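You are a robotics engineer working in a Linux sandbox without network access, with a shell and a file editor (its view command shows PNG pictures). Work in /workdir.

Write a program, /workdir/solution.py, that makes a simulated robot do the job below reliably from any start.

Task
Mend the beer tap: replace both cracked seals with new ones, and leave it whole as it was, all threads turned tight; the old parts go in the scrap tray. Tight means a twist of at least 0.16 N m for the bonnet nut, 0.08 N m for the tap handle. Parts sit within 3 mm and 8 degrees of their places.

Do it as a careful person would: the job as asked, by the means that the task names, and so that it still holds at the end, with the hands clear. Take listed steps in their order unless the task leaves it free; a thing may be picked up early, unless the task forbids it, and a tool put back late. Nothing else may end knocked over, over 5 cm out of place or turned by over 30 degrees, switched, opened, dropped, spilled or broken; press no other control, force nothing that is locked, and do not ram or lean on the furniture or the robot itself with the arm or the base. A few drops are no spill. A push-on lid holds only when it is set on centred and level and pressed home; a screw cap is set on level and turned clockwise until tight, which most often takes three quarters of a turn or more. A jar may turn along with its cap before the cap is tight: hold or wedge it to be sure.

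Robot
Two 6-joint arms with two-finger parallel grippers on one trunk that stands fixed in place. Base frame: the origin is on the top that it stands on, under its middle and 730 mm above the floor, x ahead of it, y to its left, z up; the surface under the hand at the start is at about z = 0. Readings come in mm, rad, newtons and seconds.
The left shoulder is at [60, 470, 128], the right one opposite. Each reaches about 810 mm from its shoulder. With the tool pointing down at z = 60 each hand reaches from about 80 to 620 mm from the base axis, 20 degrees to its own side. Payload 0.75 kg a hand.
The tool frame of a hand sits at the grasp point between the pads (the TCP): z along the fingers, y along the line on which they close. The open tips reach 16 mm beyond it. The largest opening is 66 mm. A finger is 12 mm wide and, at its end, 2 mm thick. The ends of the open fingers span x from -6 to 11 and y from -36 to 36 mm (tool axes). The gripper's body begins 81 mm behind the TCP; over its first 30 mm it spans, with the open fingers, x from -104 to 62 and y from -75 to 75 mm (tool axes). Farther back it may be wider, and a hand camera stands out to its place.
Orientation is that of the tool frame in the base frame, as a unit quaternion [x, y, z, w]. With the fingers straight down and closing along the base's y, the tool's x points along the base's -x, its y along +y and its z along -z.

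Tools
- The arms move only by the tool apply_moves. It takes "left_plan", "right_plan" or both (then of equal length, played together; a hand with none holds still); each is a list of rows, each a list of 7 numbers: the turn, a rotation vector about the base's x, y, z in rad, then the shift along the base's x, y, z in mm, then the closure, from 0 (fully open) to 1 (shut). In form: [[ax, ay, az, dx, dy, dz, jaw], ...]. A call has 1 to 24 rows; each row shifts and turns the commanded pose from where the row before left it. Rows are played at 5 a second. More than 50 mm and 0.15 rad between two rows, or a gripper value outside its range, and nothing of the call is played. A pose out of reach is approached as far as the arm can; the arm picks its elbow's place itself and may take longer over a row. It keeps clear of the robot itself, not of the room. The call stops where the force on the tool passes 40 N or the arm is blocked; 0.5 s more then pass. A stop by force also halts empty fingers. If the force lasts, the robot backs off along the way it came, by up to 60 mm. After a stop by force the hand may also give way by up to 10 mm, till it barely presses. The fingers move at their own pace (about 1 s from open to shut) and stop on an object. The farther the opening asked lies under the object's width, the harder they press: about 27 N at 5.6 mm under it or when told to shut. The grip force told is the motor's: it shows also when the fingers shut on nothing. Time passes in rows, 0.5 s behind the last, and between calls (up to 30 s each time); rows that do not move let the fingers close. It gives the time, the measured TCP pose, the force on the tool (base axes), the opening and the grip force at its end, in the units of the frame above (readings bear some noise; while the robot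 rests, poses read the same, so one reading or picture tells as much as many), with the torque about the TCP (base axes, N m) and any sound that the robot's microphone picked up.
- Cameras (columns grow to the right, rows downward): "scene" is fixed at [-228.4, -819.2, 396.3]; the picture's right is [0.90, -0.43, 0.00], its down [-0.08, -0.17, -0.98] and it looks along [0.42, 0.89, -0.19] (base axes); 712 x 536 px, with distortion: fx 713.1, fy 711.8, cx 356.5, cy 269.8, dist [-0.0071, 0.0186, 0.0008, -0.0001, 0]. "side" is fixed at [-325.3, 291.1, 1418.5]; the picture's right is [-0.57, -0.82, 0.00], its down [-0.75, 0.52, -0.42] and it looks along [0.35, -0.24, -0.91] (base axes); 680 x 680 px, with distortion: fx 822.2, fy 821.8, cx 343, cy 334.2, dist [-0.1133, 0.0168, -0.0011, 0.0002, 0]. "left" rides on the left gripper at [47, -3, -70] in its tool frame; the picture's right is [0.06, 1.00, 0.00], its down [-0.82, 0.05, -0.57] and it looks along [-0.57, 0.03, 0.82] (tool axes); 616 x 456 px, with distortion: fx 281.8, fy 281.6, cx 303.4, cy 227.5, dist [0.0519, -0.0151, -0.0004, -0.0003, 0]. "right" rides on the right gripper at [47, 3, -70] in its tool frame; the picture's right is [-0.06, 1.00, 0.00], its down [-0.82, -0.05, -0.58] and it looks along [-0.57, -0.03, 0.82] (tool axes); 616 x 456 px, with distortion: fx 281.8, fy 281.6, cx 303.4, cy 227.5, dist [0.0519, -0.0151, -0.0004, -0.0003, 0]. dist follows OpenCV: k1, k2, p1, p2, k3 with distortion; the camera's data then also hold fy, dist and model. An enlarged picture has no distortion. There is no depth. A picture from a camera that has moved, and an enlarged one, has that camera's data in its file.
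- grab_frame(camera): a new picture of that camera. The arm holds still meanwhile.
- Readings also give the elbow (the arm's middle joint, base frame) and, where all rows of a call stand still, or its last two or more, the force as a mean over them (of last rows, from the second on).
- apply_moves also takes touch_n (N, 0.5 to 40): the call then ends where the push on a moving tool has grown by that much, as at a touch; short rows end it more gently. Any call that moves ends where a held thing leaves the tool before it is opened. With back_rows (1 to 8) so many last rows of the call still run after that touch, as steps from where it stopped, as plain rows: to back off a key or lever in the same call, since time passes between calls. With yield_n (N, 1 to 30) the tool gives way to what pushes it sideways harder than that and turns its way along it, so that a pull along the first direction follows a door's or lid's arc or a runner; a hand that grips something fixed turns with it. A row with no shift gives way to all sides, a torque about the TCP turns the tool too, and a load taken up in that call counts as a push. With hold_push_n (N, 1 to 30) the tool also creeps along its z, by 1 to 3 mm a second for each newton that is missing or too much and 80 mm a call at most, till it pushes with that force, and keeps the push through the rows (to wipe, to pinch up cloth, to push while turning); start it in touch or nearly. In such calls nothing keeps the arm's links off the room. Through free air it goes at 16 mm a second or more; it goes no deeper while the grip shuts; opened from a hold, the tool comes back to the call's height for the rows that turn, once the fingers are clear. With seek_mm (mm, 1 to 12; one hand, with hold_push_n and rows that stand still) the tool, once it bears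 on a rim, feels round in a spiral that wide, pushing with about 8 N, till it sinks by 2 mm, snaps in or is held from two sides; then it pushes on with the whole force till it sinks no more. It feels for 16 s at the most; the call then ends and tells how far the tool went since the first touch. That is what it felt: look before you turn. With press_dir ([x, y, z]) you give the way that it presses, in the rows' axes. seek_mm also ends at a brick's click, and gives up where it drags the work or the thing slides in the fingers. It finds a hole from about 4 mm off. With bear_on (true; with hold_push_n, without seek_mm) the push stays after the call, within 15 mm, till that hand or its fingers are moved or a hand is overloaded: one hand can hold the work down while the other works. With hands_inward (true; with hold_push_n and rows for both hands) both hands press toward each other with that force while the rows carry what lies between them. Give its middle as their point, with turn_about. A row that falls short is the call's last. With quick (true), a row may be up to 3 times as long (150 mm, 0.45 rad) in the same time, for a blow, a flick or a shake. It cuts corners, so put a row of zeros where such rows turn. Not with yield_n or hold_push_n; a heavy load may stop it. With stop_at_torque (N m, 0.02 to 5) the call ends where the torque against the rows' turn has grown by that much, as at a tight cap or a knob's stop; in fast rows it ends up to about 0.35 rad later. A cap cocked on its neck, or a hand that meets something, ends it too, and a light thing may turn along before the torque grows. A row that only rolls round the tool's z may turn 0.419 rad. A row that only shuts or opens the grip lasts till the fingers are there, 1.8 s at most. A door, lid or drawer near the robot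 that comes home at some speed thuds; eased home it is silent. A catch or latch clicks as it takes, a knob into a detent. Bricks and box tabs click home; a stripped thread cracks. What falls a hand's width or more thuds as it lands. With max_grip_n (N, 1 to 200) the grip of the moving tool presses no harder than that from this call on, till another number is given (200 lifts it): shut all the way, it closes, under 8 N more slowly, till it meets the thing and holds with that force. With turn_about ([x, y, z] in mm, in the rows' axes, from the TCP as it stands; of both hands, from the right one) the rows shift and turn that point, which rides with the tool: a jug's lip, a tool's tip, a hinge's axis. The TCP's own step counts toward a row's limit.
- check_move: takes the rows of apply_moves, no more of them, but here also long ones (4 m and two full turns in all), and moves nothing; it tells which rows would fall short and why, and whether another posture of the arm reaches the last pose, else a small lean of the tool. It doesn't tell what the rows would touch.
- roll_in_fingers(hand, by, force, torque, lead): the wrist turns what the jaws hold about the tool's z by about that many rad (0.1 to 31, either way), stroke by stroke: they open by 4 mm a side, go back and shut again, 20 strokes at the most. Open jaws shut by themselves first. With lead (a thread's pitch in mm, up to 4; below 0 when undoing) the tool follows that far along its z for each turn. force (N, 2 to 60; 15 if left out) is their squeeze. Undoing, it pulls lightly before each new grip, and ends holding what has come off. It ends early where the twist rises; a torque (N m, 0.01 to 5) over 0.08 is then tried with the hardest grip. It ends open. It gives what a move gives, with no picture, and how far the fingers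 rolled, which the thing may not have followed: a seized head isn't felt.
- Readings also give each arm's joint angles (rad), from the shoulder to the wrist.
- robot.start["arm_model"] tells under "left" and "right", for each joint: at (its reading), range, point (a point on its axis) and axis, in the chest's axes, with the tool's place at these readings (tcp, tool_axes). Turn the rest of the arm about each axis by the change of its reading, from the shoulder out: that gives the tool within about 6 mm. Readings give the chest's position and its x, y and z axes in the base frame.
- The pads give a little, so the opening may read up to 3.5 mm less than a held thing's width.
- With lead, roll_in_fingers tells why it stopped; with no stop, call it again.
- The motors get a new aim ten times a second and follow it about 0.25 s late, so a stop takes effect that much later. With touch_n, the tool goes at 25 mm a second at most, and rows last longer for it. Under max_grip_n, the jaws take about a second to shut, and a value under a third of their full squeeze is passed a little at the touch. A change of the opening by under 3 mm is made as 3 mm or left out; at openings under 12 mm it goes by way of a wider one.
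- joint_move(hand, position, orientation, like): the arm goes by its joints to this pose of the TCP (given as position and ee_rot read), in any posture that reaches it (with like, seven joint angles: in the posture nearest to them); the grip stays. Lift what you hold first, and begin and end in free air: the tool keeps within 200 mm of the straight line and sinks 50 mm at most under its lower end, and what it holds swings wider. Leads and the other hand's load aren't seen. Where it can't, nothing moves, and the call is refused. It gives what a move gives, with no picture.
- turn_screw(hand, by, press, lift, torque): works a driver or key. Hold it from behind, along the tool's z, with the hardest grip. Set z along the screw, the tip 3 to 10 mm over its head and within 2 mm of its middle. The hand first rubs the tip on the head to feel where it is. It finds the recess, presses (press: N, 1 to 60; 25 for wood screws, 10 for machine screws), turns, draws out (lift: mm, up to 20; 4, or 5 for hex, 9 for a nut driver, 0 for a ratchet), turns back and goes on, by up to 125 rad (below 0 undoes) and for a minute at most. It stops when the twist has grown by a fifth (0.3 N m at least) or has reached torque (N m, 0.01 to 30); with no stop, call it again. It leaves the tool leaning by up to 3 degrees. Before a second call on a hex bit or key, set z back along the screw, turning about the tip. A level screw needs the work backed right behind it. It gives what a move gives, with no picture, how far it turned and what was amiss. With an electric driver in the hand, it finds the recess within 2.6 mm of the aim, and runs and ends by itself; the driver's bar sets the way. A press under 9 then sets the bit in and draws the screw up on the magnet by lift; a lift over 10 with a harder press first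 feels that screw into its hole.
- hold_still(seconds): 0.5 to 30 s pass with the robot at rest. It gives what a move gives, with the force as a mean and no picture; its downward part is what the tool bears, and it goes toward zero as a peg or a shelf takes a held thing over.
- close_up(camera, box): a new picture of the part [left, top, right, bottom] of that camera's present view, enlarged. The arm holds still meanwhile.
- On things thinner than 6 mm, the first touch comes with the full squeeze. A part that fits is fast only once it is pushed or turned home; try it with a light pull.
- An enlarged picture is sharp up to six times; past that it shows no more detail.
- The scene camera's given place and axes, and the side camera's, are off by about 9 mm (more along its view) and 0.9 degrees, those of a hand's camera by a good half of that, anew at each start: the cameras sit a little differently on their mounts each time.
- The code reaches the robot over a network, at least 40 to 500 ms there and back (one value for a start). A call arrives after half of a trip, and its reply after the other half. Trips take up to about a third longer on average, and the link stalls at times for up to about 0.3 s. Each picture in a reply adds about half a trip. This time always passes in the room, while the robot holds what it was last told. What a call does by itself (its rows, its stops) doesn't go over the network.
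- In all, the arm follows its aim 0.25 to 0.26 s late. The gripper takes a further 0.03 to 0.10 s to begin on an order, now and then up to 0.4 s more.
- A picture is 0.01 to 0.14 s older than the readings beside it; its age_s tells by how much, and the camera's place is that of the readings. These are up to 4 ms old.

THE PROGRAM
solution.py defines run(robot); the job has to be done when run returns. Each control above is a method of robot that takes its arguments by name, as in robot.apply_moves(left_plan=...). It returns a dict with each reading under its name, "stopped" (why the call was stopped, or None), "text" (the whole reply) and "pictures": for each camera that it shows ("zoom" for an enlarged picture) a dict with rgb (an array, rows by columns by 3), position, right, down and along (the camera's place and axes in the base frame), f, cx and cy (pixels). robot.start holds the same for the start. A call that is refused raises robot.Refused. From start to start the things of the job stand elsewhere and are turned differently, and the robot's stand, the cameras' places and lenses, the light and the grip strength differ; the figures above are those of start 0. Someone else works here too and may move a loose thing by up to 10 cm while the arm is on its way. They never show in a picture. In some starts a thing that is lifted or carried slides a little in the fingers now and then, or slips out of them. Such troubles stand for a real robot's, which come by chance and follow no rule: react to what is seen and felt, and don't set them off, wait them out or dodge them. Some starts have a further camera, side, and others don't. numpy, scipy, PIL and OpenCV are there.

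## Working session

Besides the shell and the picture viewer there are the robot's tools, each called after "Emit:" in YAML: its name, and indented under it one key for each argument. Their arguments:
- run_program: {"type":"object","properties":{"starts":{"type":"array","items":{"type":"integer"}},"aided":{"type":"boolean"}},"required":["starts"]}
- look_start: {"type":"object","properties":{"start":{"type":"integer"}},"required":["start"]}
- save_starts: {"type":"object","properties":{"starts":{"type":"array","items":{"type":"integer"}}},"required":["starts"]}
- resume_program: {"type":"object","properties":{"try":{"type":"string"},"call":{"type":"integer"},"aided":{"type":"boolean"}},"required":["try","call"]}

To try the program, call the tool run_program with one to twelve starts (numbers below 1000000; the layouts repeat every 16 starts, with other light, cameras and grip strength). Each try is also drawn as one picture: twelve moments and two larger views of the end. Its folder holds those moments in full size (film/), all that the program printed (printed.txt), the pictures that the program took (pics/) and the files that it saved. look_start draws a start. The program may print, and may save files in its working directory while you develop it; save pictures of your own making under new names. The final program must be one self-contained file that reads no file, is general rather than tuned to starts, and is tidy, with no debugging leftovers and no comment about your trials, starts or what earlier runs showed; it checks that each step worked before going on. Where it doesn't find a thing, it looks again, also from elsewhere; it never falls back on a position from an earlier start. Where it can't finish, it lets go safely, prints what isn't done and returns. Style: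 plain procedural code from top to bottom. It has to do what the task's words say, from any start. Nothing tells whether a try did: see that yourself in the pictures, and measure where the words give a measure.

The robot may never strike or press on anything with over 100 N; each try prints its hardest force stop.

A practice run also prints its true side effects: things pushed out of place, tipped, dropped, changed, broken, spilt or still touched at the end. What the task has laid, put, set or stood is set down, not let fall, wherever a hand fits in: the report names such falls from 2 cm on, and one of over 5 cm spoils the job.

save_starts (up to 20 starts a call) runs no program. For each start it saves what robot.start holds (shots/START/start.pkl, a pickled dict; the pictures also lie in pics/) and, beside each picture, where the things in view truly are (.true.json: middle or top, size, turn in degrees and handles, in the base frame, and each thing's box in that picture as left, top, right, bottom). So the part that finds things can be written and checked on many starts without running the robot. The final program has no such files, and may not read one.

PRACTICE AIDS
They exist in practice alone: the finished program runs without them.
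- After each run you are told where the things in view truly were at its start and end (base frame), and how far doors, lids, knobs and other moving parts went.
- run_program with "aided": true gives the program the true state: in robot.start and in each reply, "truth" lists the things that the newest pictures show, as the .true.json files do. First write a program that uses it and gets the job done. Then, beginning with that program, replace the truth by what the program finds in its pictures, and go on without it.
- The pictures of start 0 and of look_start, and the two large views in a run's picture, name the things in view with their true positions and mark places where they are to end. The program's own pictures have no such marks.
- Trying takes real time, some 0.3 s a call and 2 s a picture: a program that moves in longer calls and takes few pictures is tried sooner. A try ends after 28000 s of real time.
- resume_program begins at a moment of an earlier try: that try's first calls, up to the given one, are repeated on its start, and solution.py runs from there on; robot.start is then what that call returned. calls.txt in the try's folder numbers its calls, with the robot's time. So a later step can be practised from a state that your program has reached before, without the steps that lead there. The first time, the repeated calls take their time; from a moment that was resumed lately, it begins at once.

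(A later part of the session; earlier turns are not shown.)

```bash
cd /workdir; cat src/e_see.py
```

```text
# ---------------------------------------------------------------- seeing
TABLE_COLOUR = np.array([165, 135, 95])


def cover(view, points, margin):
    """Mark what lies behind these points as hidden."""
    hull = cv2.convexHull(pixels(view, points).astype(np.int32))
    cv2.fillConvexPoly(view.hidden, hull, 1)
    cv2.polylines(view.hidden, [hull], True, 1, int(2 * margin * view.f / 100) + 1)


def cover_fingers(view, hand):
    for side in (-1, 1):
        cover(view, carry(true_pose(hand), finger_points(hand.gap, side)), 0.5)


def table_colour(rgb):
    """The commonest warm hue in the part of a hand's picture that its fingers leave free."""
    colours = cv2.GaussianBlur(rgb, (0, 0), 2)[:len(rgb) // 3:3, ::3].reshape(-1, 3) + 1.0
    hues = np.log(colours[:, :2] / colours[:, 2:])
    hue = np.median(hues[(hues[:, 0] > 0.25) & (hues[:, 0] < 1.1) & (colours[:, 0] > 50)], 0)
    return np.median(colours[norm(hues - hue) < 0.15], 0)


def take_view(job, hand, points=None, margin=12):
    """A picture from a hand's camera, enlarged around some points. Its channels are brightness, warmth and redness."""
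    middle, half = hand.size / 2, hand.size / 2
    if points is not None:
        uv = pixels(SimpleNamespace(pose=true_pose(hand) @ hand.mount, f=hand.f, centre=hand.centre), points)
        low, high = np.clip(uv.min(0) - margin, 0, hand.size), np.clip(uv.max(0) + margin, 0, hand.size)
        half = half * np.clip(np.max((high - low) / hand.size), 0.2, 1)
        middle = np.clip((low + high) / 2, half, hand.size - half)
    pic = job.robot.close_up(camera=hand.name, box=[int(v) for v in (*(middle - half), *(middle + half))])["pictures"]["zoom"]
    return as_view(hand, pic)


def as_view(hand, pic):
    u, _, vt = np.linalg.svd(np.column_stack([pic["right"], pic["down"], pic["along"]]))
    given = frame(pic["position"], u @ vt)
    if hand.mount is None:
        hand.mount = hand.given_mount = inv(hand.read) @ given
        hand.gains = TABLE_COLOUR / table_colour(pic["rgb"])
    hand.read = given @ inv(hand.given_mount)
    r, g, b = cv2.split(cv2.GaussianBlur((pic["rgb"] * hand.gains).astype(np.float32), (0, 0), 0.8))
    view = SimpleNamespace(pose=true_pose(hand) @ hand.mount, f=pic["f"], centre=np.array([pic["cx"], pic["cy"]]),
                           channels=cv2.merge([(r + g + b) / 280, 2 * (r - b) / (r + b + 30), 2 * (r - g) / (r + g + 30)]),
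                           hidden=np.zeros(r.shape, np.uint8), hand=hand, read=hand.read)
    cover_fingers(view, hand)
    if hand.held:
        hand.held.pose = true_pose(hand) @ inv(hand.grip)
    view.rgb = np.clip(pic["rgb"] * hand.gains, 0, 255).astype(np.uint8)  # DEV
    return view


def calibrate_camera(job, hand):
    """Find how the camera truly sits on its hand, from the open fingers in its picture."""
    view, tool = take_view(job, hand), true_pose(hand)
    view.hidden[:] = 0
    edges = finger_edges(hand.gap)
    T, share, _ = fit_edges(view, slide_edges(view, tool, edges, 11), edges, tool, [0.008] * 3 + [5] * 3, hand.mount[:3, 3],
                            (25, 16, 10, 6, 4, 2, 1.5, 1.5))
    if share > 0.6:
        hand.mount = inv(T) @ view.pose
    return share


def outline_points(thing):
    return carry(thing.pose, np.vstack([corners(box) for box in thing.bounds]))


def shaded(view, things):
    """The same view with these things hidden."""
    view = SimpleNamespace(**{**vars(view), "hidden": view.hidden.copy()})
    for thing in things:
        for box in thing.bounds:
            cover(view, carry(thing.pose, corners(box)), 1.5)
    return view


def assembly(pose, parts):
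    """The tap as one thing with these parts in their seats."""
    tap = make_tap(pose)
    return make("tap", pose, tap.lathes + [(part.lathes[0][0], frame(part.seat * Z)) for part in parts], tap.blocks, tap.lines)


def fit_thing(view, thing, others, spread, pivot, slide):
    """Fit a thing's edges to a view, from where it is thought to be. Returns its pose, and the share and number of edges found."""
    view.call = thing, [Thing(**vars(o)) for o in others], spread, pivot, slide  # DEV
    moved = Thing(**vars(thing))
    edges = seen_edges(view, moved, others)
    if len(edges) < 15:
        return thing.pose, 0.0, 0
    start = slide_edges(view, thing.pose, edges, slide)
    moved.pose = fit_edges(view, start, edges, thing.pose, spread, pivot, (20, 12, 8, 5)[slide < 10:])[0]
    return fit_edges(view, moved.pose, seen_edges(view, moved, others), thing.pose, spread, pivot, (5, 3, 2, 1.5))


def correct_by_tap(job, view, loose=1.0):
    """Learn from the tap in a view where that camera, and so its hand, truly is. Tells whether the tap was seen."""
    tcp = (inv(job.tap.pose) @ view.pose @ inv(view.hand.mount))[:3, 3]
    T, share, count = fit_thing(view, assembly(job.tap.pose, job.fitted), [part for part in job.parts if part not in job.fitted],
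                                loose * np.array([0.015] * 3 + [3] * 3), tcp, 8 * loose)
    keep(view, "tap %.2f %d" % (share, count), assembly(job.tap.pose, job.fitted), T, [p.name for p in job.fitted])  # DEV
    note("   tap", view.hand.name, round(share, 2), count, carry(job.tap.pose @ inv(T), carry(job.tap.pose, tcp)) - carry(job.tap.pose, tcp), np.degrees(rotvec(job.tap.pose[:3, :3] @ T[:3, :3].T)))  # DEV
    if share < 0.7 or count < 60:
        return False
    adopt(view, job.tap.pose @ inv(T) @ view.pose)
    return True


def sight_tap(job, hand):
    """Correct a hand's pose by the tap, if its camera has enough of the tap before it."""
    tap = assembly(job.tap.pose, job.fitted)
    blind = SimpleNamespace(pose=true_pose(hand) @ hand.mount, f=hand.f, centre=hand.centre, hidden=np.zeros(hand.size[::-1], np.uint8))
    cover_fingers(blind, hand)
    points = carry(tap.pose, seen_edges(blind, tap)[:, :3])
    points = points[in_view(blind, pixels(blind, points))]
    if len(points) < 100:
        return False
    view = take_view(job, hand, points)
    return correct_by_tap(job, view) or correct_by_tap(job, view, 3)


def fit_part(job, view, part, start, spread):
    """Fit a part that lies within about spread of the pose start. Returns its pose and the share of its edges that were found."""
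    others = [job.tap] + [other for other in job.parts if other is not part]
    T, share, count = fit_thing(view, Thing(**{**vars(part), "pose": start}), others, spread, part.hold * Z, 2.5 * max(spread))
    return T, share * (count >= 20)


def play_of(tilt, shift):
    return [tilt, tilt, 0.001, shift, shift, shift]


def sight_part(job, hand, part, spread, spin=0.0):
    """Take a close look at a part where it is thought to be, and correct its pose. Tells whether it is there."""
    view = take_view(job, hand, outline_points(part), 8 + 6 * max(spread))
    T, share = fit_part(job, view, part, part.pose @ frame(R=rot(spin * Z)), spread)
    keep(view, "%s %.2f" % (part.name, share), part, T)  # DEV
    note("   part", part.name, round(share, 2), T[:3, 3] - part.pose[:3, 3], np.degrees(turn_between(part.pose[:3, 2], T[:3, 2])))  # DEV
    if share > 0.25:
        part.pose = T @ frame(R=rot(-spin * Z))
    return share > 0.25


def clasp(hand, part):
    """Note that the hand now holds this part. The pads have drawn it into the plane between them."""
    P = inv(true_pose(hand)) @ part.pose
    R = rot(turn_between(P[:3, 2], P[:3, 2] * [1, 0, 1])) @ P[:3, :3]
    hand.held, hand.grip = part, inv(frame(carry(P, part.hold * Z) * [1, 0, 1], R) @ frame(-part.hold * Z))


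def sight_held(job, hand):
    """Correct how the held part sits in the fingers, which let it slide and swivel only along their faces. Tells whether it is there."""
    hand.held.pose = true_pose(hand) @ inv(hand.grip)
    spin = np.arctan2(-hand.grip[0, 1], hand.grip[1, 1])
    seen = sight_part(job, hand, hand.held, [0.008, 0.03, 0.001, 1.2, 0.4, 2], spin)
    hand.grip = inv(hand.held.pose) @ true_pose(hand)
    note("   in hand", inv(hand.grip)[:3, 3], np.degrees(turn_between(-Z, inv(hand.grip)[:3, 2])))  # DEV
    return seen


def surface_at(job, point):
    """The height of what a loose part would rest on here: the table, the tap's plate, the block or the tray's floor."""
    heights = [top for thing, top in ((job.tap, 6.2), (job.block, 15), (job.tray, 4))
               if box_distance(thing.blocks[0], carry(inv(thing.pose), [*point[:2], 0.1]) * [1, 1, 0]) <= 0 and thing.pose[2, 3] > -1]
    return max(heights, default=0)


def lowest_point(part):
    """The point of a turned part that lies lowest; of a level one, the middle of its underside."""
    axis = part.pose[:3, 2]
    downhill = unit(axis * axis[2] - Z) * (abs(axis[2]) < 0.99)
    return min((part.pose[:3, 3] + z * axis + r * downhill for r, z, _, _ in part.lathes[0][0]), key=lambda point: point[2])


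def rest(job, hand, part):
    """Put a loose part, just seen, on what bears it. What it seemed to be above or below is an error of the hand's readings."""
    axis = part.pose[:3, 2]
    if abs(axis[2]) > 0.99:
        part.pose = frame(part.pose[:3, 3], rot(turn_between(axis, Z * np.sign(axis[2]))) @ part.pose[:3, :3])
    lowest = lowest_point(part)
    rise = np.clip(min(surface_at(job, lowest) - lowest[2], -lowest[2], key=abs), -8, 8)
    part.pose, hand.shift = raised(part.pose, rise), hand.shift + rise * Z


def sight_loose_seal(job, hand, seal):
    """Find a red seal near where it is thought to be, however it lies. Tells whether it is there."""
    middle = carry(seal.pose, 5 * Z)
    view = take_view(job, hand, middle + corners(np.array([[-35, -35, -5], [35, 35, 10]])))
    spots = [spot for spot in red_spots([view]) if norm(spot - middle) < 45 and all(
        norm(spot - other.pose[:3, 3]) > 15 for other in job.new if other is not seal)]
    if not spots:
        return False
    uv = pixels(view, min(spots, key=lambda spot: norm(spot - middle)))
    ways = [(0, 0, 5), (0, 0, 13)] + [(0.55, yaw, 11) for yaw in np.arange(8) * np.pi / 4] + [(np.pi / 2, yaw, 12.5) for yaw in np.arange(6) * np.pi / 6]
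    fits = [fit_part(job, view, seal, frame(on_plane(view, uv, z), rot(yaw * Z) @ rot(tilt * Y)) @ frame(-5 * Z), play_of(0.2, 4))
            for tilt, yaw, z in ways]
    T, share = max(fits, key=lambda fit: fit[1] - 0.03 * tilt_of(fit[0]))
    fit_part(job, view, seal, T, play_of(0.01, 0.2)); keep(view, "loose %.2f" % share, seal, T)  # DEV
    note("   loose", round(share, 2), T[:3, 3], round(np.degrees(tilt_of(T))), np.round([f[1] for f in fits], 1))  # DEV
    if share > 0.6:
        seal.pose = T
    return share > 0.6


# ---------------------------------------------------------------- the table from above
CELL = 2.5
TABLE = np.stack(np.meshgrid(np.arange(-120, 560, CELL), np.arange(-480, 480, CELL), [0], indexing="ij"), -1)[:, :, 0]


def from_above(view, height):
    """A view's channels on a level plane, their change along x and y, and where that plane is seen."""
    points = TABLE + height * Z
    uv = pixels(view, points)
    seen = in_view(view, uv, 1) & (carry(inv(view.pose), points)[..., 2] > 30)
    flat = cv2.GaussianBlur(sample(view.channels, uv), (0, 0), 0.8)
    return flat, 4 * np.array(np.gradient(flat, axis=(0, 1))), cv2.erode(seen.astype(np.uint8), np.ones((5, 5))) > 0


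def find_outline(views, edges, yaws):
    """The place and turn on the table at which a level outline of straight edges fits the views best, and how well."""
    maps = [from_above(view, edges[0, 2]) for view in views]
    slope = sum(change * seen[..., None] for _, change, seen in maps) / np.maximum(sum(seen for _, _, seen in maps), 1)[..., None]
    size = int(norm(edges[:, :2]).max() / CELL) + 2
    best = (frame(), -1.0)
    for yaw in yaws:
        turned, score = carry_edges(on_table(0, 0, yaw), edges), 0
        for out in np.unique(turned[:, 6:], axis=0):
            kernel = np.zeros((2 * size + 1,) * 2, np.float32)
            cells = np.round(turned[np.all(turned[:, 6:] == out, 1), :2] / CELL).astype(int) + size
            np.add.at(kernel, tuple(cells.T), 1 / len(edges))
            evidence = np.clip(response(out[0] * slope[0] + out[1] * slope[1], out[3]) / 0.25, -0.3, 1)
            score = score + cv2.filter2D(evidence.astype(np.float32), -1, kernel, borderType=cv2.BORDER_CONSTANT)
        if score.max() > best[1]:
            best = on_table(*TABLE.reshape(-1, 3)[score.argmax(), :2], yaw), score.max()
    return best


def find_tap(job, views):
    """Find the tap in views that were taken before anything was known, and correct their poses by it. Tells whether it was found."""
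    sightings = []
    for view in views:
        plate, score = find_outline([view], rectangle(-60, 60, 60, 6, GREY, CELL), np.radians(np.arange(0, 90, 5)))
        if score > 0.35:
            fits = [fit_thing(view, assembly(plate @ on_table(0, 0, yaw) @ frame(-25 * X), job.fitted), [], [0.06] * 3 + [15] * 3, 25 * X, 10)
                    for yaw in np.arange(4) * np.pi / 2]
            T, share, count = max(fits, key=lambda fit: fit[1] * fit[2])
            view.q = share, count, score, [round(f[1], 2) for f in fits]  # DEV
            if share > 0.75 and count > 100 and tilt_of(T) < 0.15:
                sightings.append((count, view, inv(T) @ view.pose))
    if not sightings:
        return False
    best = max(sightings, key=lambda sighting: sighting[0])
    sightings = [s for s in sightings if abs(heading(s[1].pose @ inv(s[2]) @ best[2] @ inv(best[1].pose))) < 0.3]
    marks = [[0, 0, 0], [40, 0, 0], [0, 40, 0]]
    seen = np.vstack([carry(camera @ inv(view.hand.mount), marks) for _, view, camera in sightings]) @ [1, 1j, 0]
    read = np.vstack([carry(view.read, marks) for _, view, _ in sightings]) @ [1, 1j, 0]
    yaw = np.angle(np.vdot(seen - seen.mean(), read - read.mean()))
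    place = read.mean() - np.exp(1j * yaw) * seen.mean()
    job.tap = make_tap(on_table(place.real, place.imag, yaw))
    for _, view, camera in sorted(sightings, key=lambda sighting: sighting[0]):
        adopt(view, job.tap.pose @ camera)
    return True


def adopt(view, camera):
    """Take this as the true pose of the view's camera, and learn from it how its hand's readings err."""
    tool = camera @ inv(view.hand.mount)
    view.pose, view.hand.shift, view.hand.twist = camera, tool[:3, 3] - view.read[:3, 3], tool[:3, :3] @ view.read[:3, :3].T


def find_tray(views):
    pose, score = find_outline(views, rectangle(-65, 65, 50, 24, RED, CELL), np.radians(np.arange(0, 180, 5)))
    return pose if score > 0.45 else None


def on_plane(view, uv, height):
    ray = view.pose[:3, :3] @ [*((uv - view.centre) / view.f), 1]
    return view.pose[:3, 3] + ray * (height - view.pose[2, 3]) / min(ray[2], -0.05)


def red_spots(views):
    """Places on the table where something red shows, the largest first."""
    spots = []
    for view in views:
        warmth, redness = view.channels[..., 1], view.channels[..., 2]
        red = (redness > 0.55) & (redness > 0.7 * warmth) & (view.hidden == 0)
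        _, _, stats, centres = cv2.connectedComponentsWithStats(cv2.morphologyEx(red.astype(np.uint8), cv2.MORPH_CLOSE, np.ones((5, 5))))
        for area, uv in zip(stats[1:, cv2.CC_STAT_AREA], centres[1:]):
            point = on_plane(view, uv, 7)
            area = area * (carry(inv(view.pose), point)[2] / view.f) ** 2
            if 40 < area < 1500 and np.all((point > TABLE[0, 0])[:2] & (point < TABLE[-1, -1])[:2]):
                spots.append((area, point))
    places = []
    for _, point in sorted(spots, key=lambda spot: -spot[0]):
        if all(norm(point - place) > 23 for place in places):
            places.append(point)
    return places


def bare_table(views):
    """For each cell of the table, how far around it bare table has been seen."""
    bare = np.zeros(TABLE.shape[:2], bool)
    for view in views:
        flat, change, seen = from_above(view, 0)
        bare |= seen & (np.abs(flat[..., 1] - 0.5) < 0.25) & (flat[..., 0] > 0.45) & (norm(norm(change).T).T < 0.22)
    return CELL * cv2.distanceTransform(bare.astype(np.uint8), cv2.DIST_L2, 5)


def map_table(job, views):
    """Place the leaflet, the tray and the block, and note where the table is bare. Returns where the new seals may lie."""
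    clear = [shaded(view, [job.tap] + job.parts) for view in views]
    edge, score = find_outline(clear, line((0, -210, 2), (0, 210, 2), -X, GREY, 168), np.radians(np.arange(-45, 46, 1.5)))
    job.dbg = [score]  # DEV
    if score > 0.3:
        job.leaflet.pose = edge @ frame(R=rot(0.63 * Y))
    tray = find_tray([shaded(view, [job.leaflet]) for view in views])
    if tray is not None:
        job.tray.pose = tray
    clear = [shaded(view, [job.leaflet, job.tray, job.robot_body]) for view in clear]
    block, score = find_outline(clear, rectangle(-60, 60, 32.5, 15, ANY, CELL), np.radians(np.arange(0, 180, 5)))
    job.dbg += [score]  # DEV
    if score > 0.3:
        job.block.pose = block
    job.bare = bare_table(clear)
    return red_spots([shaded(view, [job.leaflet]) for view in views])
```

```bash
cd /workdir; cat src/f_plan.py; cat harness.py go.sh build.py ed.py nt.sh
```

```text
# ---------------------------------------------------------------- planning
SPINS = np.radians(np.arange(0, 360, 15))


def clearance(job, hand, poses, gap, skip=(), load=np.zeros((0, 3))):
    """How near the gripper, at each of these poses and with the points load in it, comes to anything."""
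    body = np.vstack([gripper_points(gap), load])
    points = np.array([carry(T, body) for T in poses])
    nearest = 5 * points[..., 2].min(1)
    others = [make_gripper(true_pose(other)) for other in job.hands if other is not hand and other.held]
    for thing in [job.tap, job.leaflet, job.tray, job.block, job.robot_body] + job.parts + others:
        if thing not in skip:
            local = carry(inv(thing.pose), points)
            nearest = np.min([nearest] + [box_distance(box, local).min(1) for box in thing.bounds], 0)
    return nearest


def grip_on(part, spin, lean):
    """The tool's pose in a part's frame, spun about the part's axis and leant about the line on which the fingers close."""
    return frame(part.hold * Z, rot(spin * Z) @ rot(lean * Y) @ np.diag([-1.0, 1, -1])) @ frame(-np.array(part.pad))


def opening_for(part):
    return part.width + 16


def pose_costs(job, hand, part, poses, rise):
    """How unfit each tool pose is for working on a part from rise mm above: infinite if out of reach or blocked."""
    costs = np.full(len(poses), np.inf)
    fit = [i for i, T in enumerate(poses) if in_reach(hand, T) and in_reach(hand, raised(T, rise))]
    if fit:
        room = np.min([clearance(job, hand, [raised(poses[i], h) for i in fit], opening_for(part), [part]) for h in (0, 15, rise)], 0)
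        for i, free in zip(fit, room):
            elbow = joints_for(hand, as_read(hand, raised(poses[i], rise)))[2]
            lean, yaw = lean_and_yaw(hand, poses[i])
            if free > 2.5:
                costs[i] = 30 / min(free, 15) + 8 * max(0.7 - elbow, 0) + 4 * norm(lean) + 0.3 * abs(wrap(yaw))
    return costs


def rise_for(job, part, pose):
    """How far a part at this pose has to be lifted to come clear."""
    if norm(pose[:2, 3] - job.tap.pose[:2, 3]) > 10:
        return 45
    tops = [outline_points(thing)[:, 2].max() for thing in [job.tap] + job.fitted if thing is not part]
    return max(max(tops) - pose[2, 3] - part.bounds[0][0, 2] + 12, 35)


def best_grip(job, hand, part, goal, leans):
    """The grip that suits both where a part lies and, spun as need be, its goal. Returns it with its cost."""
    best = None, np.inf
    for lean in leans:
        grips = [grip_on(part, spin, lean) for spin in SPINS]
        costs = pose_costs(job, hand, part, [part.pose @ grip for grip in grips], rise_for(job, part, part.pose))
        if goal is not None and costs.min() < best[1]:
            costs += pose_costs(job, hand, part, [goal @ grip for grip in grips], rise_for(job, part, goal)).min()
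        if costs.min() < best[1]:
            best = grips[costs.argmin()], costs.min()
    return best


def best_spin(job, hand, goal):
    """The goal of the held part, spun about its axis to suit the hand."""
    goals = [goal @ frame(R=rot(spin * Z)) for spin in SPINS]
    costs = pose_costs(job, hand, hand.held, [T @ hand.grip for T in goals], rise_for(job, hand.held, goal))
    if np.isinf(costs.min()):
        raise Trouble(f"there is no way to bring the {hand.held.name} to its place")
    return goals[costs.argmin()]


def lookout(job, hand, point, distance):
    """A clear pose from which a hand's camera has a point in plain view, from about a distance beyond the fingers; or None."""
    outward = np.cross(unit([*(point[:2] - hand.shoulder[:2]), 0]), Z)
    for lean, further, aside in sorted(product((0, 0.35, 0.7), (0, 50, 100, 150), (0, 45)), key=lambda way: np.dot(way, [200, 1, 1])):
        poses = [tool_pose(point, yaw, lean * outward) @ frame([-aside, 0, -distance - further]) for yaw in sorted(wrap(SPINS[::2]), key=abs)]
        poses = [T for T in poses if in_reach(hand, T, 0.5)]
        for T, room in zip(poses, clearance(job, hand, poses, WIDEST) if poses else ()):
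            ray = np.linspace(point, (T @ hand.mount)[:3, 3], 60)[5:]
            if room > 15 and not any(is_inside(thing, ray + side).any() for thing in [job.tap] + job.fitted for side in (8 * X, -8 * X, 8 * Y, -8 * Y)):
                return T
    return None


def free_spots(job, part, near):
    """Poses on bare table with room for a part and the gripper, the nearest to a point first."""
    cells, bare = TABLE[::4, ::4].reshape(-1, 3), job.bare[::4, ::4].ravel()
    room = np.min([bare + 20, norm(cells - job.tap.pose[:3, 3]) - 50, cells[:, 0] - 55], 0)
    for thing in [job.tap, job.leaflet, job.tray, job.block] + [other for other in job.parts if other is not part]:
        distance = np.min([box_distance(box, carry(inv(thing.pose), cells + 10 * Z)) for box in thing.bounds], 0)
        room = np.minimum(room, distance - 12 * (thing in job.parts or thing is job.leaflet))
    order = np.argsort(norm(cells[:, :2] - near[:2]) - 4 * np.minimum(room, 60))
    return [frame(cell) for cell in cells[order[room[order] > 42]]]


def free_spot(job, part, hands, near, grip):
    """The first free spot at which each of these hands can work on a part with this grip."""
    for spot in free_spots(job, part, near):
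        poses = [spot @ frame(R=rot(spin * Z)) @ grip for spin in SPINS[::2]]
        if all(pose_costs(job, hand, part, poses, 45).min() < 7 for hand in hands):
            return spot
    raise Trouble(f"there is no room on the table for the {part.name}")


def routes(here, target):
    """Ways from one pose to another, as the corners between them: ever higher, and ever wider around the mast."""
    for bulge in (0, 50, 100, 150):
        for height in np.arange(min(here[2, 3], target[2, 3]), 370, 15):
            a, b = (raised(end, max(height - end[2, 3], 0)) for end in (here, target))
            t = np.clip(a[1, 3] / (a[1, 3] - b[1, 3] + 1e-9), 0.2, 0.8)
            yield [a] + [frame(a[:3, 3] + t * (b[:3, 3] - a[:3, 3]) + bulge * X, (b if t > 0.5 else a)[:3, :3])] * (bulge > 0) + [b]


def travel(job, hand, target):
    """Go up, across and down to a pose, no higher than it takes to stay clear. The other hand makes way first."""
    for other in job.hands:
        if other is not hand and not other.parked:
            park(job, other)
    here, best = true_pose(hand), None
    load = carry(inv(here), outline_points(hand.held)) if hand.held else np.zeros((0, 3))
    for route in routes(here, target):
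        poses = route[:1] + [T for a, b in zip(route, route[1:]) for T in poses_between(hand, a, b, 15)]
        places = np.array(poses)[:, :2, 3]
        enough = np.minimum(20, 2.5 + 0.3 * np.minimum(norm(places - places[0]), norm(places - places[-1])))
        spare = clearance(job, hand, poses, hand.gap, [hand.held], load) - enough
        merit = min(spare.min(), 0) - 100 * np.mean([not in_reach(hand, T, 0.15) for T in poses])
        if best is None or merit > best[0] + 1:
            best = merit, route
        if merit > -1:
            break
    route = best[1]
    note("   travel", hand.name, target[:3, 3], "via", np.array(route)[:, 2, 3], "merit", best[0])  # DEV
    hand.parked = False
    stopped = steer(job, hand, route[:1] + route + route[-1:] + [target])
    if stopped:
        raise Trouble(f"the {hand.name} arm was stopped on its way: {stopped}")


def park(job, hand):
    travel(job, hand, tool_pose([230, hand.side * 360, 200], 0))
    hand.parked = True


import sys,pickle,traceback,json,os
import dev,devlog,tap
from devlog import note
def run(robot,first=0,last=99,resume=None,extra=None):
    robot=dev.Rec(robot); robot.base=0; devlog.ROBOT[0]=robot; devlog.ON[0]=True
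    try:
        if resume:
            job,robot.base=pickle.load(open(f'/workdir/runs/{resume}/job{first}.pkl','rb')); job.robot=robot; refresh(job)
        else: job=tap.begin(robot)
        for i,step in list(enumerate(tap.STEPS))[first:last]:
            note('==',i,step.__name__); step(job); truth(robot)
            job.robot=None; pickle.dump((job,devlog.ncalls()),open(f'job{i+1}.pkl','wb')); job.robot=robot
        if extra: extra(job)
        print('done',devlog.ncalls())
    except Exception as e:
        note(traceback.format_exc()); print(devlog.ncalls(),[l for l in devlog.LINES if ' == ' in l[:9]][-1:],repr(e), '' if isinstance(e,tap.Trouble) else traceback.format_exc()[-600:])
    finally: robot.save(); devlog.flush()
def truth(robot):
    for n,k,r in robot.log[::-1]:
        if r.get('truth') and n=='close_up':
            note('   TRUTH',str([(t['name'][-6:],*map(int,t['centre']),int(t['yaw']),t.get('tilt')) for t in r['truth'] if 'centre' in t and any(x in t['name'] for x in('handle','lever','nut','seal'))]).replace(', ',',').replace("'",'')); return

def refresh(job):
    for thing,mk in [(job.tap,tap.make_tap),(job.tray,tap.make_tray),(job.block,tap.make_block),(job.leaflet,tap.make_leaflet),(job.handle,tap.make_handle),(job.nut,tap.make_nut),(job.lever,tap.make_lever)]:
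        vars(thing).update(vars(mk(thing.pose)))
    for k,kind in (('new',tap.RED),('old',tap.DARK)):
        for s in getattr(job,k,[]): vars(s).update({**vars(tap.make_seal(s.name,s.pose,kind)),'seat':s.seat})
#!/bin/bash
# go.sh [first last resume]
python build.py
cat > solution.py <<EOT
import sys; sys.path.insert(0,'/workdir')
import harness
def run(robot): harness.run(robot,${1:-0},${2:-99},${3:+'$3'})
EOT
if [ -n "$3" ]; then python -c "
import pickle,tap;print('call',pickle.load(open('runs/$3/job$1.pkl','rb'))[1])"; fi
import glob,re,sys
s=''.join(open(f).read() for f in sorted(glob.glob('/workdir/src/*.py'))).rstrip()+'\n'
open('/workdir/tap.py','w').write(s)
open('/workdir/final.py','w').write(''.join(l for l in s.splitlines(True) if '# DEV' not in l))
def sub(f,*pairs):
    f='/workdir/src/'+f; s=open(f).read()
    for a,b in zip(pairs[::2],pairs[1::2]):
        assert a in s,a
        s=s.replace(a,b)
    open(f,'w').write(s)
def put(f,name,text):
    """replace the top-level function name by text"""
    import re
    f='/workdir/src/'+f; s=open(f).read(); i=s.index('def '+name+'('); m=re.search(r'\n\n\n(?=\S)|\n*\Z',s[i:])
    open(f,'w').write(s[:i]+text.strip('\n')+s[i+m.start():] if text else s[:i]+s[i+m.end():])
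#!/bin/bash
# nt.sh RUN a b
awk -v a=${2:-0} -v b=${3:-9999} '$1+0>=a && $1+0<=b && $1 ~ /^[0-9]+$/' runs/$1/notes.txt | grep -v "${4:-travel}" | tr -s ' ' | cut -c1-230
```

```bash
cd /workdir; cat src/g_job.py; cat lay.py; python lay.py 0 1 2 3 4 5 6 7 8 9 10 11 12 13 14 15
```

```text
# ---------------------------------------------------------------- taking and placing
UPRIGHT = (0,)
STROKE = 5.6
LEANS = np.radians([0, 8, -8, 16, -16, 24, -24, 32, -32])


def seat_of(job, part):
    return raised(job.tap.pose, part.seat)


def look_at(job, hand, part):
    """Correct the hand's pose by the tap, then the part's. Tells whether the part is where it is thought to be."""
    sight_tap(job, hand)
    if part in job.fitted:
        return sight_part(job, hand, part, play_of(0.02, 2))
    if sight_loose_seal(job, hand, part) if part.name == "new seal" else sight_part(job, hand, part, play_of(0.02, 4)):
        rest(job, hand, part)
        return True
    return False


def inspect(job, part):
    """Go and look at a loose part with a free hand. Tells whether it is there."""
    middle = carry(part.pose, part.hold * Z)
    for hand in sorted(job.hands, key=lambda hand: norm(hand.shoulder - middle)):
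        pose = None if hand.held else lookout(job, hand, middle, 60)
        if pose is not None:
            open_jaws(job, hand, WIDEST)
            travel(job, hand, pose)
            return look_at(job, hand, part)
    return False


def take(job, hand, part, goal, leans):
    """Grip a part so that it can be brought to goal."""
    note("TAKE", hand.name, part.name)  # DEV
    open_jaws(job, hand, max(opening_for(part), 50))
    for _ in range(4):
        grip, cost = best_grip(job, hand, part, goal, leans)
        if grip is None:
            raise Trouble(f"the {hand.name} hand can't get at the {part.name}")
        hover = raised(part.pose @ grip, max(outline_points(part)[:, 2].max() + 26 - (part.pose @ grip)[2, 3], 35))
        note("   grip", cost, np.degrees(np.r_[lean_and_yaw(hand, hover)]))  # DEV
        travel(job, hand, hover)
        before = part.pose
        if not look_at(job, hand, part):
            raise Trouble(f"the {part.name} isn't where it was")
        if norm(part.pose[:3, 3] - before[:3, 3]) < 6 and norm(part.pose[:3, 2] - before[:3, 2]) < 0.12:
            part.pose = frame(part.pose[:3, 3], rot(turn_between(before[:3, 2], part.pose[:3, 2])) @ before[:3, :3])
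            break
    open_jaws(job, hand, opening_for(part))
    steer(job, hand, [raised(part.pose @ grip, hover[2, 3] - (before @ grip)[2, 3])], 15)
    settle(job, hand, raised(part.pose @ grip, 10), part.pad[2], 2)
    if part in job.fitted:
        sight_tap(job, hand)
    sight_part(job, hand, part, play_of(0.02, 1.5))
    settle(job, hand, part.pose @ grip, part.pad[2])
    shut_jaws(job, hand, part)
    note("   gap", hand.gap)  # DEV
    if not part.width - 5 < hand.gap < part.width + 2:
        raise Trouble(f"the fingers missed the {part.name}")
    clasp(hand, part)


def lift(job, hand):
    """Lift the held part clear of where it sat."""
    part = hand.held
    steer(job, hand, [raised(true_pose(hand), rise_for(job, part, part.pose) + 5)], 10)
    if part in job.fitted:
        job.fitted.remove(part)
    if not sight_held(job, hand):
        raise Trouble(f"the {part.name} isn't in the fingers")


def let_go(job, hand, part):
    open_jaws(job, hand, part.width + 12)
    here = true_pose(hand)
    steer(job, hand, [raised(here, max(outline_points(part)[:, 2].max() + 32 - here[2, 3], 30))], 15)


def set_down(job, hand, goal):
    """Stand the held part on the table or in the tray."""
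    note("SET DOWN", hand.name, hand.held.name, goal[:3, 3])  # DEV
    part, goal = hand.held, best_spin(job, hand, goal)
    bring_over(job, hand, goal)
    lower(job, hand, goal if part.squeeze else raised(goal, 3), 8, 4 if part.squeeze else 0)
    part.pose = frame([*part.pose[:2, 3], goal[2, 3]], goal[:3, :3])
    let_go(job, hand, part)


def bring_over(job, hand, goal):
    """Carry the held part over its goal, and look at it and at the tap. Tells whether the tap was seen."""
    above = raised(goal, rise_for(job, hand.held, goal)) @ hand.grip
    travel(job, hand, above)
    settle(job, hand, above, within=2)
    if not sight_held(job, hand):
        raise Trouble(f"the {hand.held.name} isn't in the fingers")
    return sight_tap(job, hand)


def lower(job, hand, goal, height, force):
    """Line the held part up at a height over its goal and lower it till it bears with force or, without one, is there.

    Returns how far above the goal it stays.
    """
    part = hand.held
    settle(job, hand, raised(goal, height) @ hand.grip, carry(inv(hand.grip), part.bounds[0][0, 2] * Z)[2], 0.5 if height > 8 else 1.5)
    free = hand.push
    for step in np.arange(2, -16, -1.5):
        steer(job, hand, [raised(goal, step) @ hand.grip], 4)
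        note("   down", step, part.pose[:3, 3] - goal[:3, 3], hand.push - free)  # DEV
        if hand.push > free + (force or 4) or not force and part.pose[2, 3] < goal[2, 3] + 0.7:
            break
    return part.pose[2, 3] - goal[2, 3]


# ---------------------------------------------------------------- threads
def roll(job, hand, angle, step=0.4, **options):
    """Turn the tool about its own axis, clockwise from above if angle is positive."""
    n = int(abs(angle) / step) + 1
    return play(job, hand, [hand.aim @ frame(R=rot(angle * (i + 1) / n * Z)) for i in range(n)], **options)


def roll_to(job, hand, wrist, **options):
    return roll(job, hand, wrist - joints_for(hand, hand.aim)[5], **options)


def comes_off(job, hand):
    """Pull at the held part. If its thread holds, the hand goes back."""
    aim, height = hand.aim, hand.read[2, 3]
    play(job, hand, [raised(aim, h) for h in (5, 10, 15, 15)])
    note("   pull", hand.read[2, 3] - height, hand.gap)  # DEV
    if hand.read[2, 3] - height > 5:
        return True
    play(job, hand, [aim])
    return False


def unscrew(job, hand, part):
    take(job, hand, part, None, UPRIGHT)
    for stroke in range(12):
        open_jaws(job, hand, part.width + 10)
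        roll_to(job, hand, STROKE / 2)
        shut_jaws(job, hand, part)
        part.pose = raised(seat_of(job, part), min(stroke * STROKE / (2 * np.pi) * part.pitch, part.thread))
        clasp(hand, part)
        roll_to(job, hand, -STROKE / 2)
        if comes_off(job, hand):
            break
    else:
        raise Trouble(f"the {part.name} doesn't come off")
    roll_to(job, hand, joints_for(hand, hand.aim)[0])
    lift(job, hand)
    set_down(job, hand, free_spot(job, part, [hand], job.tap.pose[:3, 3] + hand.side * 60 * Y, grip_on(part, 0, 0)))
    look_at(job, hand, part)


# ---------------------------------------------------------------- the job
def survey(job):
    views = []
    for hand in job.hands:
        for x in (50, 140, 230, 320):
            steer(job, hand, [tool_pose([x, hand.side * 170, 335], 0)])
            if hand.mount is None:
                calibrate_camera(job, hand)
            views.append(take_view(job, hand))
        steer(job, hand, [tool_pose([200, hand.side * 380, 320], 0)])
    if not find_tap(job, views):
        raise Trouble("the tap can't be found")
    for part in job.fitted:
        part.pose = seat_of(job, part)
    job.parts = job.fitted[:]
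    for view in views:
        view.pose = frame(view.read[:3, 3] + view.hand.shift, view.hand.twist @ view.read[:3, :3]) @ view.hand.mount
        correct_by_tap(job, view, 1.5) or correct_by_tap(job, view, 4)
    job.new = []
    for spot in map_table(job, views):
        seal = make_seal("new seal", frame(spot * [1, 1, 0]), RED)
        if len(job.new) < 2 and inspect(job, seal):
            job.new.append(seal)
            job.parts.append(seal)
    if len(job.new) < 2:
        raise Trouble("two new seals can't be found")
    note("SURVEY", job.tap.pose[:3, 3], np.degrees(heading(job.tap.pose)), [s.pose[:2, 3].round() for s in job.new])  # DEV


def begin(robot):
    nowhere = frame(-2000 * Z)
    job = SimpleNamespace(robot=robot, hands=[make_hand(robot, "left", 1), make_hand(robot, "right", -1)], handle=make_handle(nowhere),
                          nut=make_nut(nowhere), lever=make_lever(nowhere), leaflet=make_leaflet(nowhere), tray=make_tray(nowhere),
                          block=make_block(nowhere), robot_body=make_robot())
    job.fitted = [job.nut, job.handle]
    take_readings(job, robot.start)
    for hand in job.hands:
        swing_to(job, hand, tool_pose([200, hand.side * 380, 340], 0))
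        hand.parked = True
    return job


def nearer_hand(job, point):
    return min(job.hands, key=lambda hand: norm(hand.shoulder[:2] - point[:2]) + hand.side * 15)


def uncover(job, part, seat):
    part.seat = seat
    part.pose = seat_of(job, part)
    job.fitted.append(part)
    job.parts.append(part)
    return part


def scrap(job, seal, side):
    hand = job.hands[1]
    goal = job.tray.pose @ frame([side * 24, 0, 4])
    take(job, hand, seal, goal, LEANS)
    lift(job, hand)
    set_down(job, hand, goal)
    look_at(job, hand, seal)


def step_survey(job):
    survey(job)


def step_handle(job):
    unscrew(job, nearer_hand(job, job.tap.pose[:3, 3]), job.handle)
    uncover(job, job.lever, job.lever.seat)


def step_nut(job):
    unscrew(job, nearer_hand(job, job.tap.pose[:3, 3]), job.nut)
    job.old = [uncover(job, make_seal("cracked seal", frame(), DARK), NECK_TOP + h) for h in (0, 20)]


def step_upper(job):
    scrap(job, job.old[1], 1)


def step_stage(job):
    left, right = job.hands
    for seal in job.new:
        seal.seat = NECK_TOP
    job.new.sort(key=lambda seal: best_grip(job, right, seal, seat_of(job, seal), LEANS)[1])
    cost = best_grip(job, right, job.new[0], seat_of(job, job.new[0]), LEANS)[1]
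    note("   right cost", cost)  # DEV
    if cost > 16:
        job.new.sort(key=lambda seal: best_grip(job, left, seal, None, LEANS)[1])
        seal = job.new[0]
        spot = free_spot(job, seal, job.hands, (job.tap.pose[:3, 3] + seal.pose[:3, 3]) / 2, grip_on(seal, 0, 0))
        take(job, left, seal, spot, LEANS)
        lift(job, left)
        set_down(job, left, spot)
        look_at(job, left, seal)


def step_lever(job):
    left = job.hands[0]
    take(job, left, job.lever, None, LEANS)
    lift(job, left)
    park(job, left)


def step_lower(job):
    scrap(job, job.old[0], -1)


def fit_seal(job, hand, seal, height):
    take(job, hand, seal, seat_of(job, seal), LEANS)
    lift(job, hand)
    goal = best_spin(job, hand, seat_of(job, seal))
    bring_over(job, hand, goal)
    lower(job, hand, goal, height, 0)
    seal.pose = goal
    job.fitted.append(seal)
    let_go(job, hand, seal)
    look_at(job, hand, seal)


def step_new_lower(job):
    fit_seal(job, job.hands[1], job.new[0], 9)


def step_lever_in(job):
    hand, goal = job.hands[0], seat_of(job, job.lever)
    bring_over(job, hand, goal)
    lower(job, hand, goal, 31, 3)
    job.lever.pose = goal
    job.fitted.append(job.lever)
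    let_go(job, hand, job.lever)
    look_at(job, hand, job.lever)


def step_new_upper(job):
    seal = next(seal for seal in job.new if seal not in job.fitted)
    seal.seat = NECK_TOP + 20
    fit_seal(job, min(job.hands, key=lambda hand: best_grip(job, hand, seal, seat_of(job, seal), LEANS)[1]), seal, 44)


def turn_tight(job, hand, part):
    """One clockwise stroke. Tells whether the part came to the end of its thread and has borne well over the twist asked."""
    stopped = roll_to(job, hand, STROKE / 2 - 0.2, step=0.3, stop_at_torque=part.tight)
    if not stopped:
        return False
    twists = []
    for _ in range(6):
        roll(job, hand, 0.06)
        twists.append(hand.moment)
    note("   twists", twists)  # DEV
    return np.median(twists[-3:]) > part.tight + 0.15


def screw_on(job, hand, part, height):
    goal = raised(seat_of(job, part), part.thread)
    take(job, hand, part, goal, UPRIGHT)
    lift(job, hand)
    goal = goal @ frame(R=rot((joints_for(hand, as_read(hand, goal @ hand.grip))[5] + STROKE / 2) * Z))
    bring_over(job, hand, goal)
    lower(job, hand, goal, height, 5)
    for stroke in range(10):
        if turn_tight(job, hand, part):
            break
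        if stroke == 0 and comes_off(job, hand):
            raise Trouble(f"the {part.name} doesn't catch its thread")
        open_jaws(job, hand, part.width + 10)
        roll_to(job, hand, -STROKE / 2)
        shut_jaws(job, hand, part)
    else:
        raise Trouble(f"the {part.name} doesn't get tight")
    part.pose = seat_of(job, part)
    job.fitted.append(part)
    let_go(job, hand, part)
    look_at(job, hand, part)


def step_nut_on(job):
    screw_on(job, nearer_hand(job, job.tap.pose[:3, 3]), job.nut, 34)


def step_handle_on(job):
    screw_on(job, nearer_hand(job, job.tap.pose[:3, 3]), job.handle, 11)


STEPS = [step_survey, step_handle, step_nut, step_upper, step_stage, step_lever, step_lower, step_new_lower, step_lever_in, step_new_upper, step_nut_on, step_handle_on]
import json,glob,sys,pickle
def things(s):
    T={}
    for f in sorted(glob.glob(f'shots/{s}/pics/*.true.json')):
        for t in json.load(open(f))['things']:
            if 'centre' in t: T[(t['name'],tuple(t['centre']))]=t
    return list(T.values())
if __name__=='__main__':
  for s in map(int,sys.argv[1:]):
    T=things(s); st=pickle.load(open(f'shots/{s}/start.pkl','rb'))
    g=lambda n:[(int(t['centre'][0]),int(t['centre'][1]),int(t['yaw']))+((t['tilt'],int(t['centre'][2])) if n=='new seal' and t['centre'][2]!=5 else ()) for t in T if t['name']==n]
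    print(s,'tap',g('tap handle'),'seal',[(x[:2]+x[3:]) for x in g('new seal')],'tray',g('scrap tray'),'blk',g('spares block'),'leaf',g('leaflet'),'side' in st['pictures'])
0 tap [(125, -50, -90)] seal [(105, 112), (159, -115, 31, 11)] tray [(77, -318, -82)] blk [(196, 199, -78)] leaf [(359, 35, -88)] True
1 tap [(125, 0, -90)] seal [(215, 105), (203, -21, 0, 13)] tray [(190, -241, -59)] blk [(201, 243, -68)] leaf [(411, 43, -89)] True
2 tap [(175, -50, -90)] seal [(190, -140), (192, 269)] tray [(149, -290, -84)] blk [] leaf [(439, -93, -94)] True
3 tap [(175, 0, -90)] seal [(317, 185), (81, 6)] tray [(175, -274, -107)] blk [(215, 199, -106)] leaf [(469, 99, -90)] True
4 tap [(175, -50, -90)] seal [(279, 222), (255, 141)] tray [(128, -266, -89)] blk [(174, 163, -92)] leaf [(409, -106, -88)] True
5 tap [(225, 0, -90)] seal [(271, 113), (297, 213)] tray [(134, -193, -110)] blk [(157, 235, -96)] leaf [(479, 95, -97)] True
6 tap [(275, -50, -90)] seal [(304, 284), (174, 6)] tray [(292, -284, -63)] blk [(190, 137, -55)] leaf [(535, -81, -76)] True
7 tap [(125, 0, -90)] seal [(97, 110), (259, 279)] tray [(151, -184, -102)] blk [(99, 244, -83)] leaf [(358, -17, -84)] True
8 tap [(125, 0, -90)] seal [(192, 105), (110, 286, 36, 11)] tray [(284, -213, -95)] blk [(89, 218, -84)] leaf [(351, 96, -97)] True
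9 tap [(175, -50, -90)] seal [(261, 200), (258, -23, 0, 13)] tray [(217, -260, -80)] blk [(120, 61, -115)] leaf [(426, -15, -84)] True
10 tap [(275, 50, -90)] seal [(354, 111, 36, 11), (145, 49)] tray [(275, -165, -58)] blk [(238, 242, -58)] leaf [(542, 112, -93)] True
11 tap [(175, 50, -90)] seal [(213, 148), (285, 82)] tray [(136, -222, -96)] blk [(108, 143, -126)] leaf [(418, 44, -90)] True
12 tap [(175, 50, -90)] seal [(159, 337), (111, 164)] tray [(187, -197, -84)] blk [(237, 268, -106)] leaf [(421, 92, -97)] True
13 tap [(275, 50, -90)] seal [(186, 164), (345, 120, 23, 9)] tray [(302, -168, -119)] blk [(333, 279, -77)] leaf [(543, 39, -80)] True
14 tap [(175, -50, -90)] seal [(255, 259), (227, 92)] tray [(193, -288, -109)] blk [] leaf [(399, -127, -88)] True
15 tap [(175, 50, -90)] seal [(218, 147), (136, 98, 39, 11)] tray [] blk [(247, 243, -81)] leaf [(452, 132, -82)] True
```

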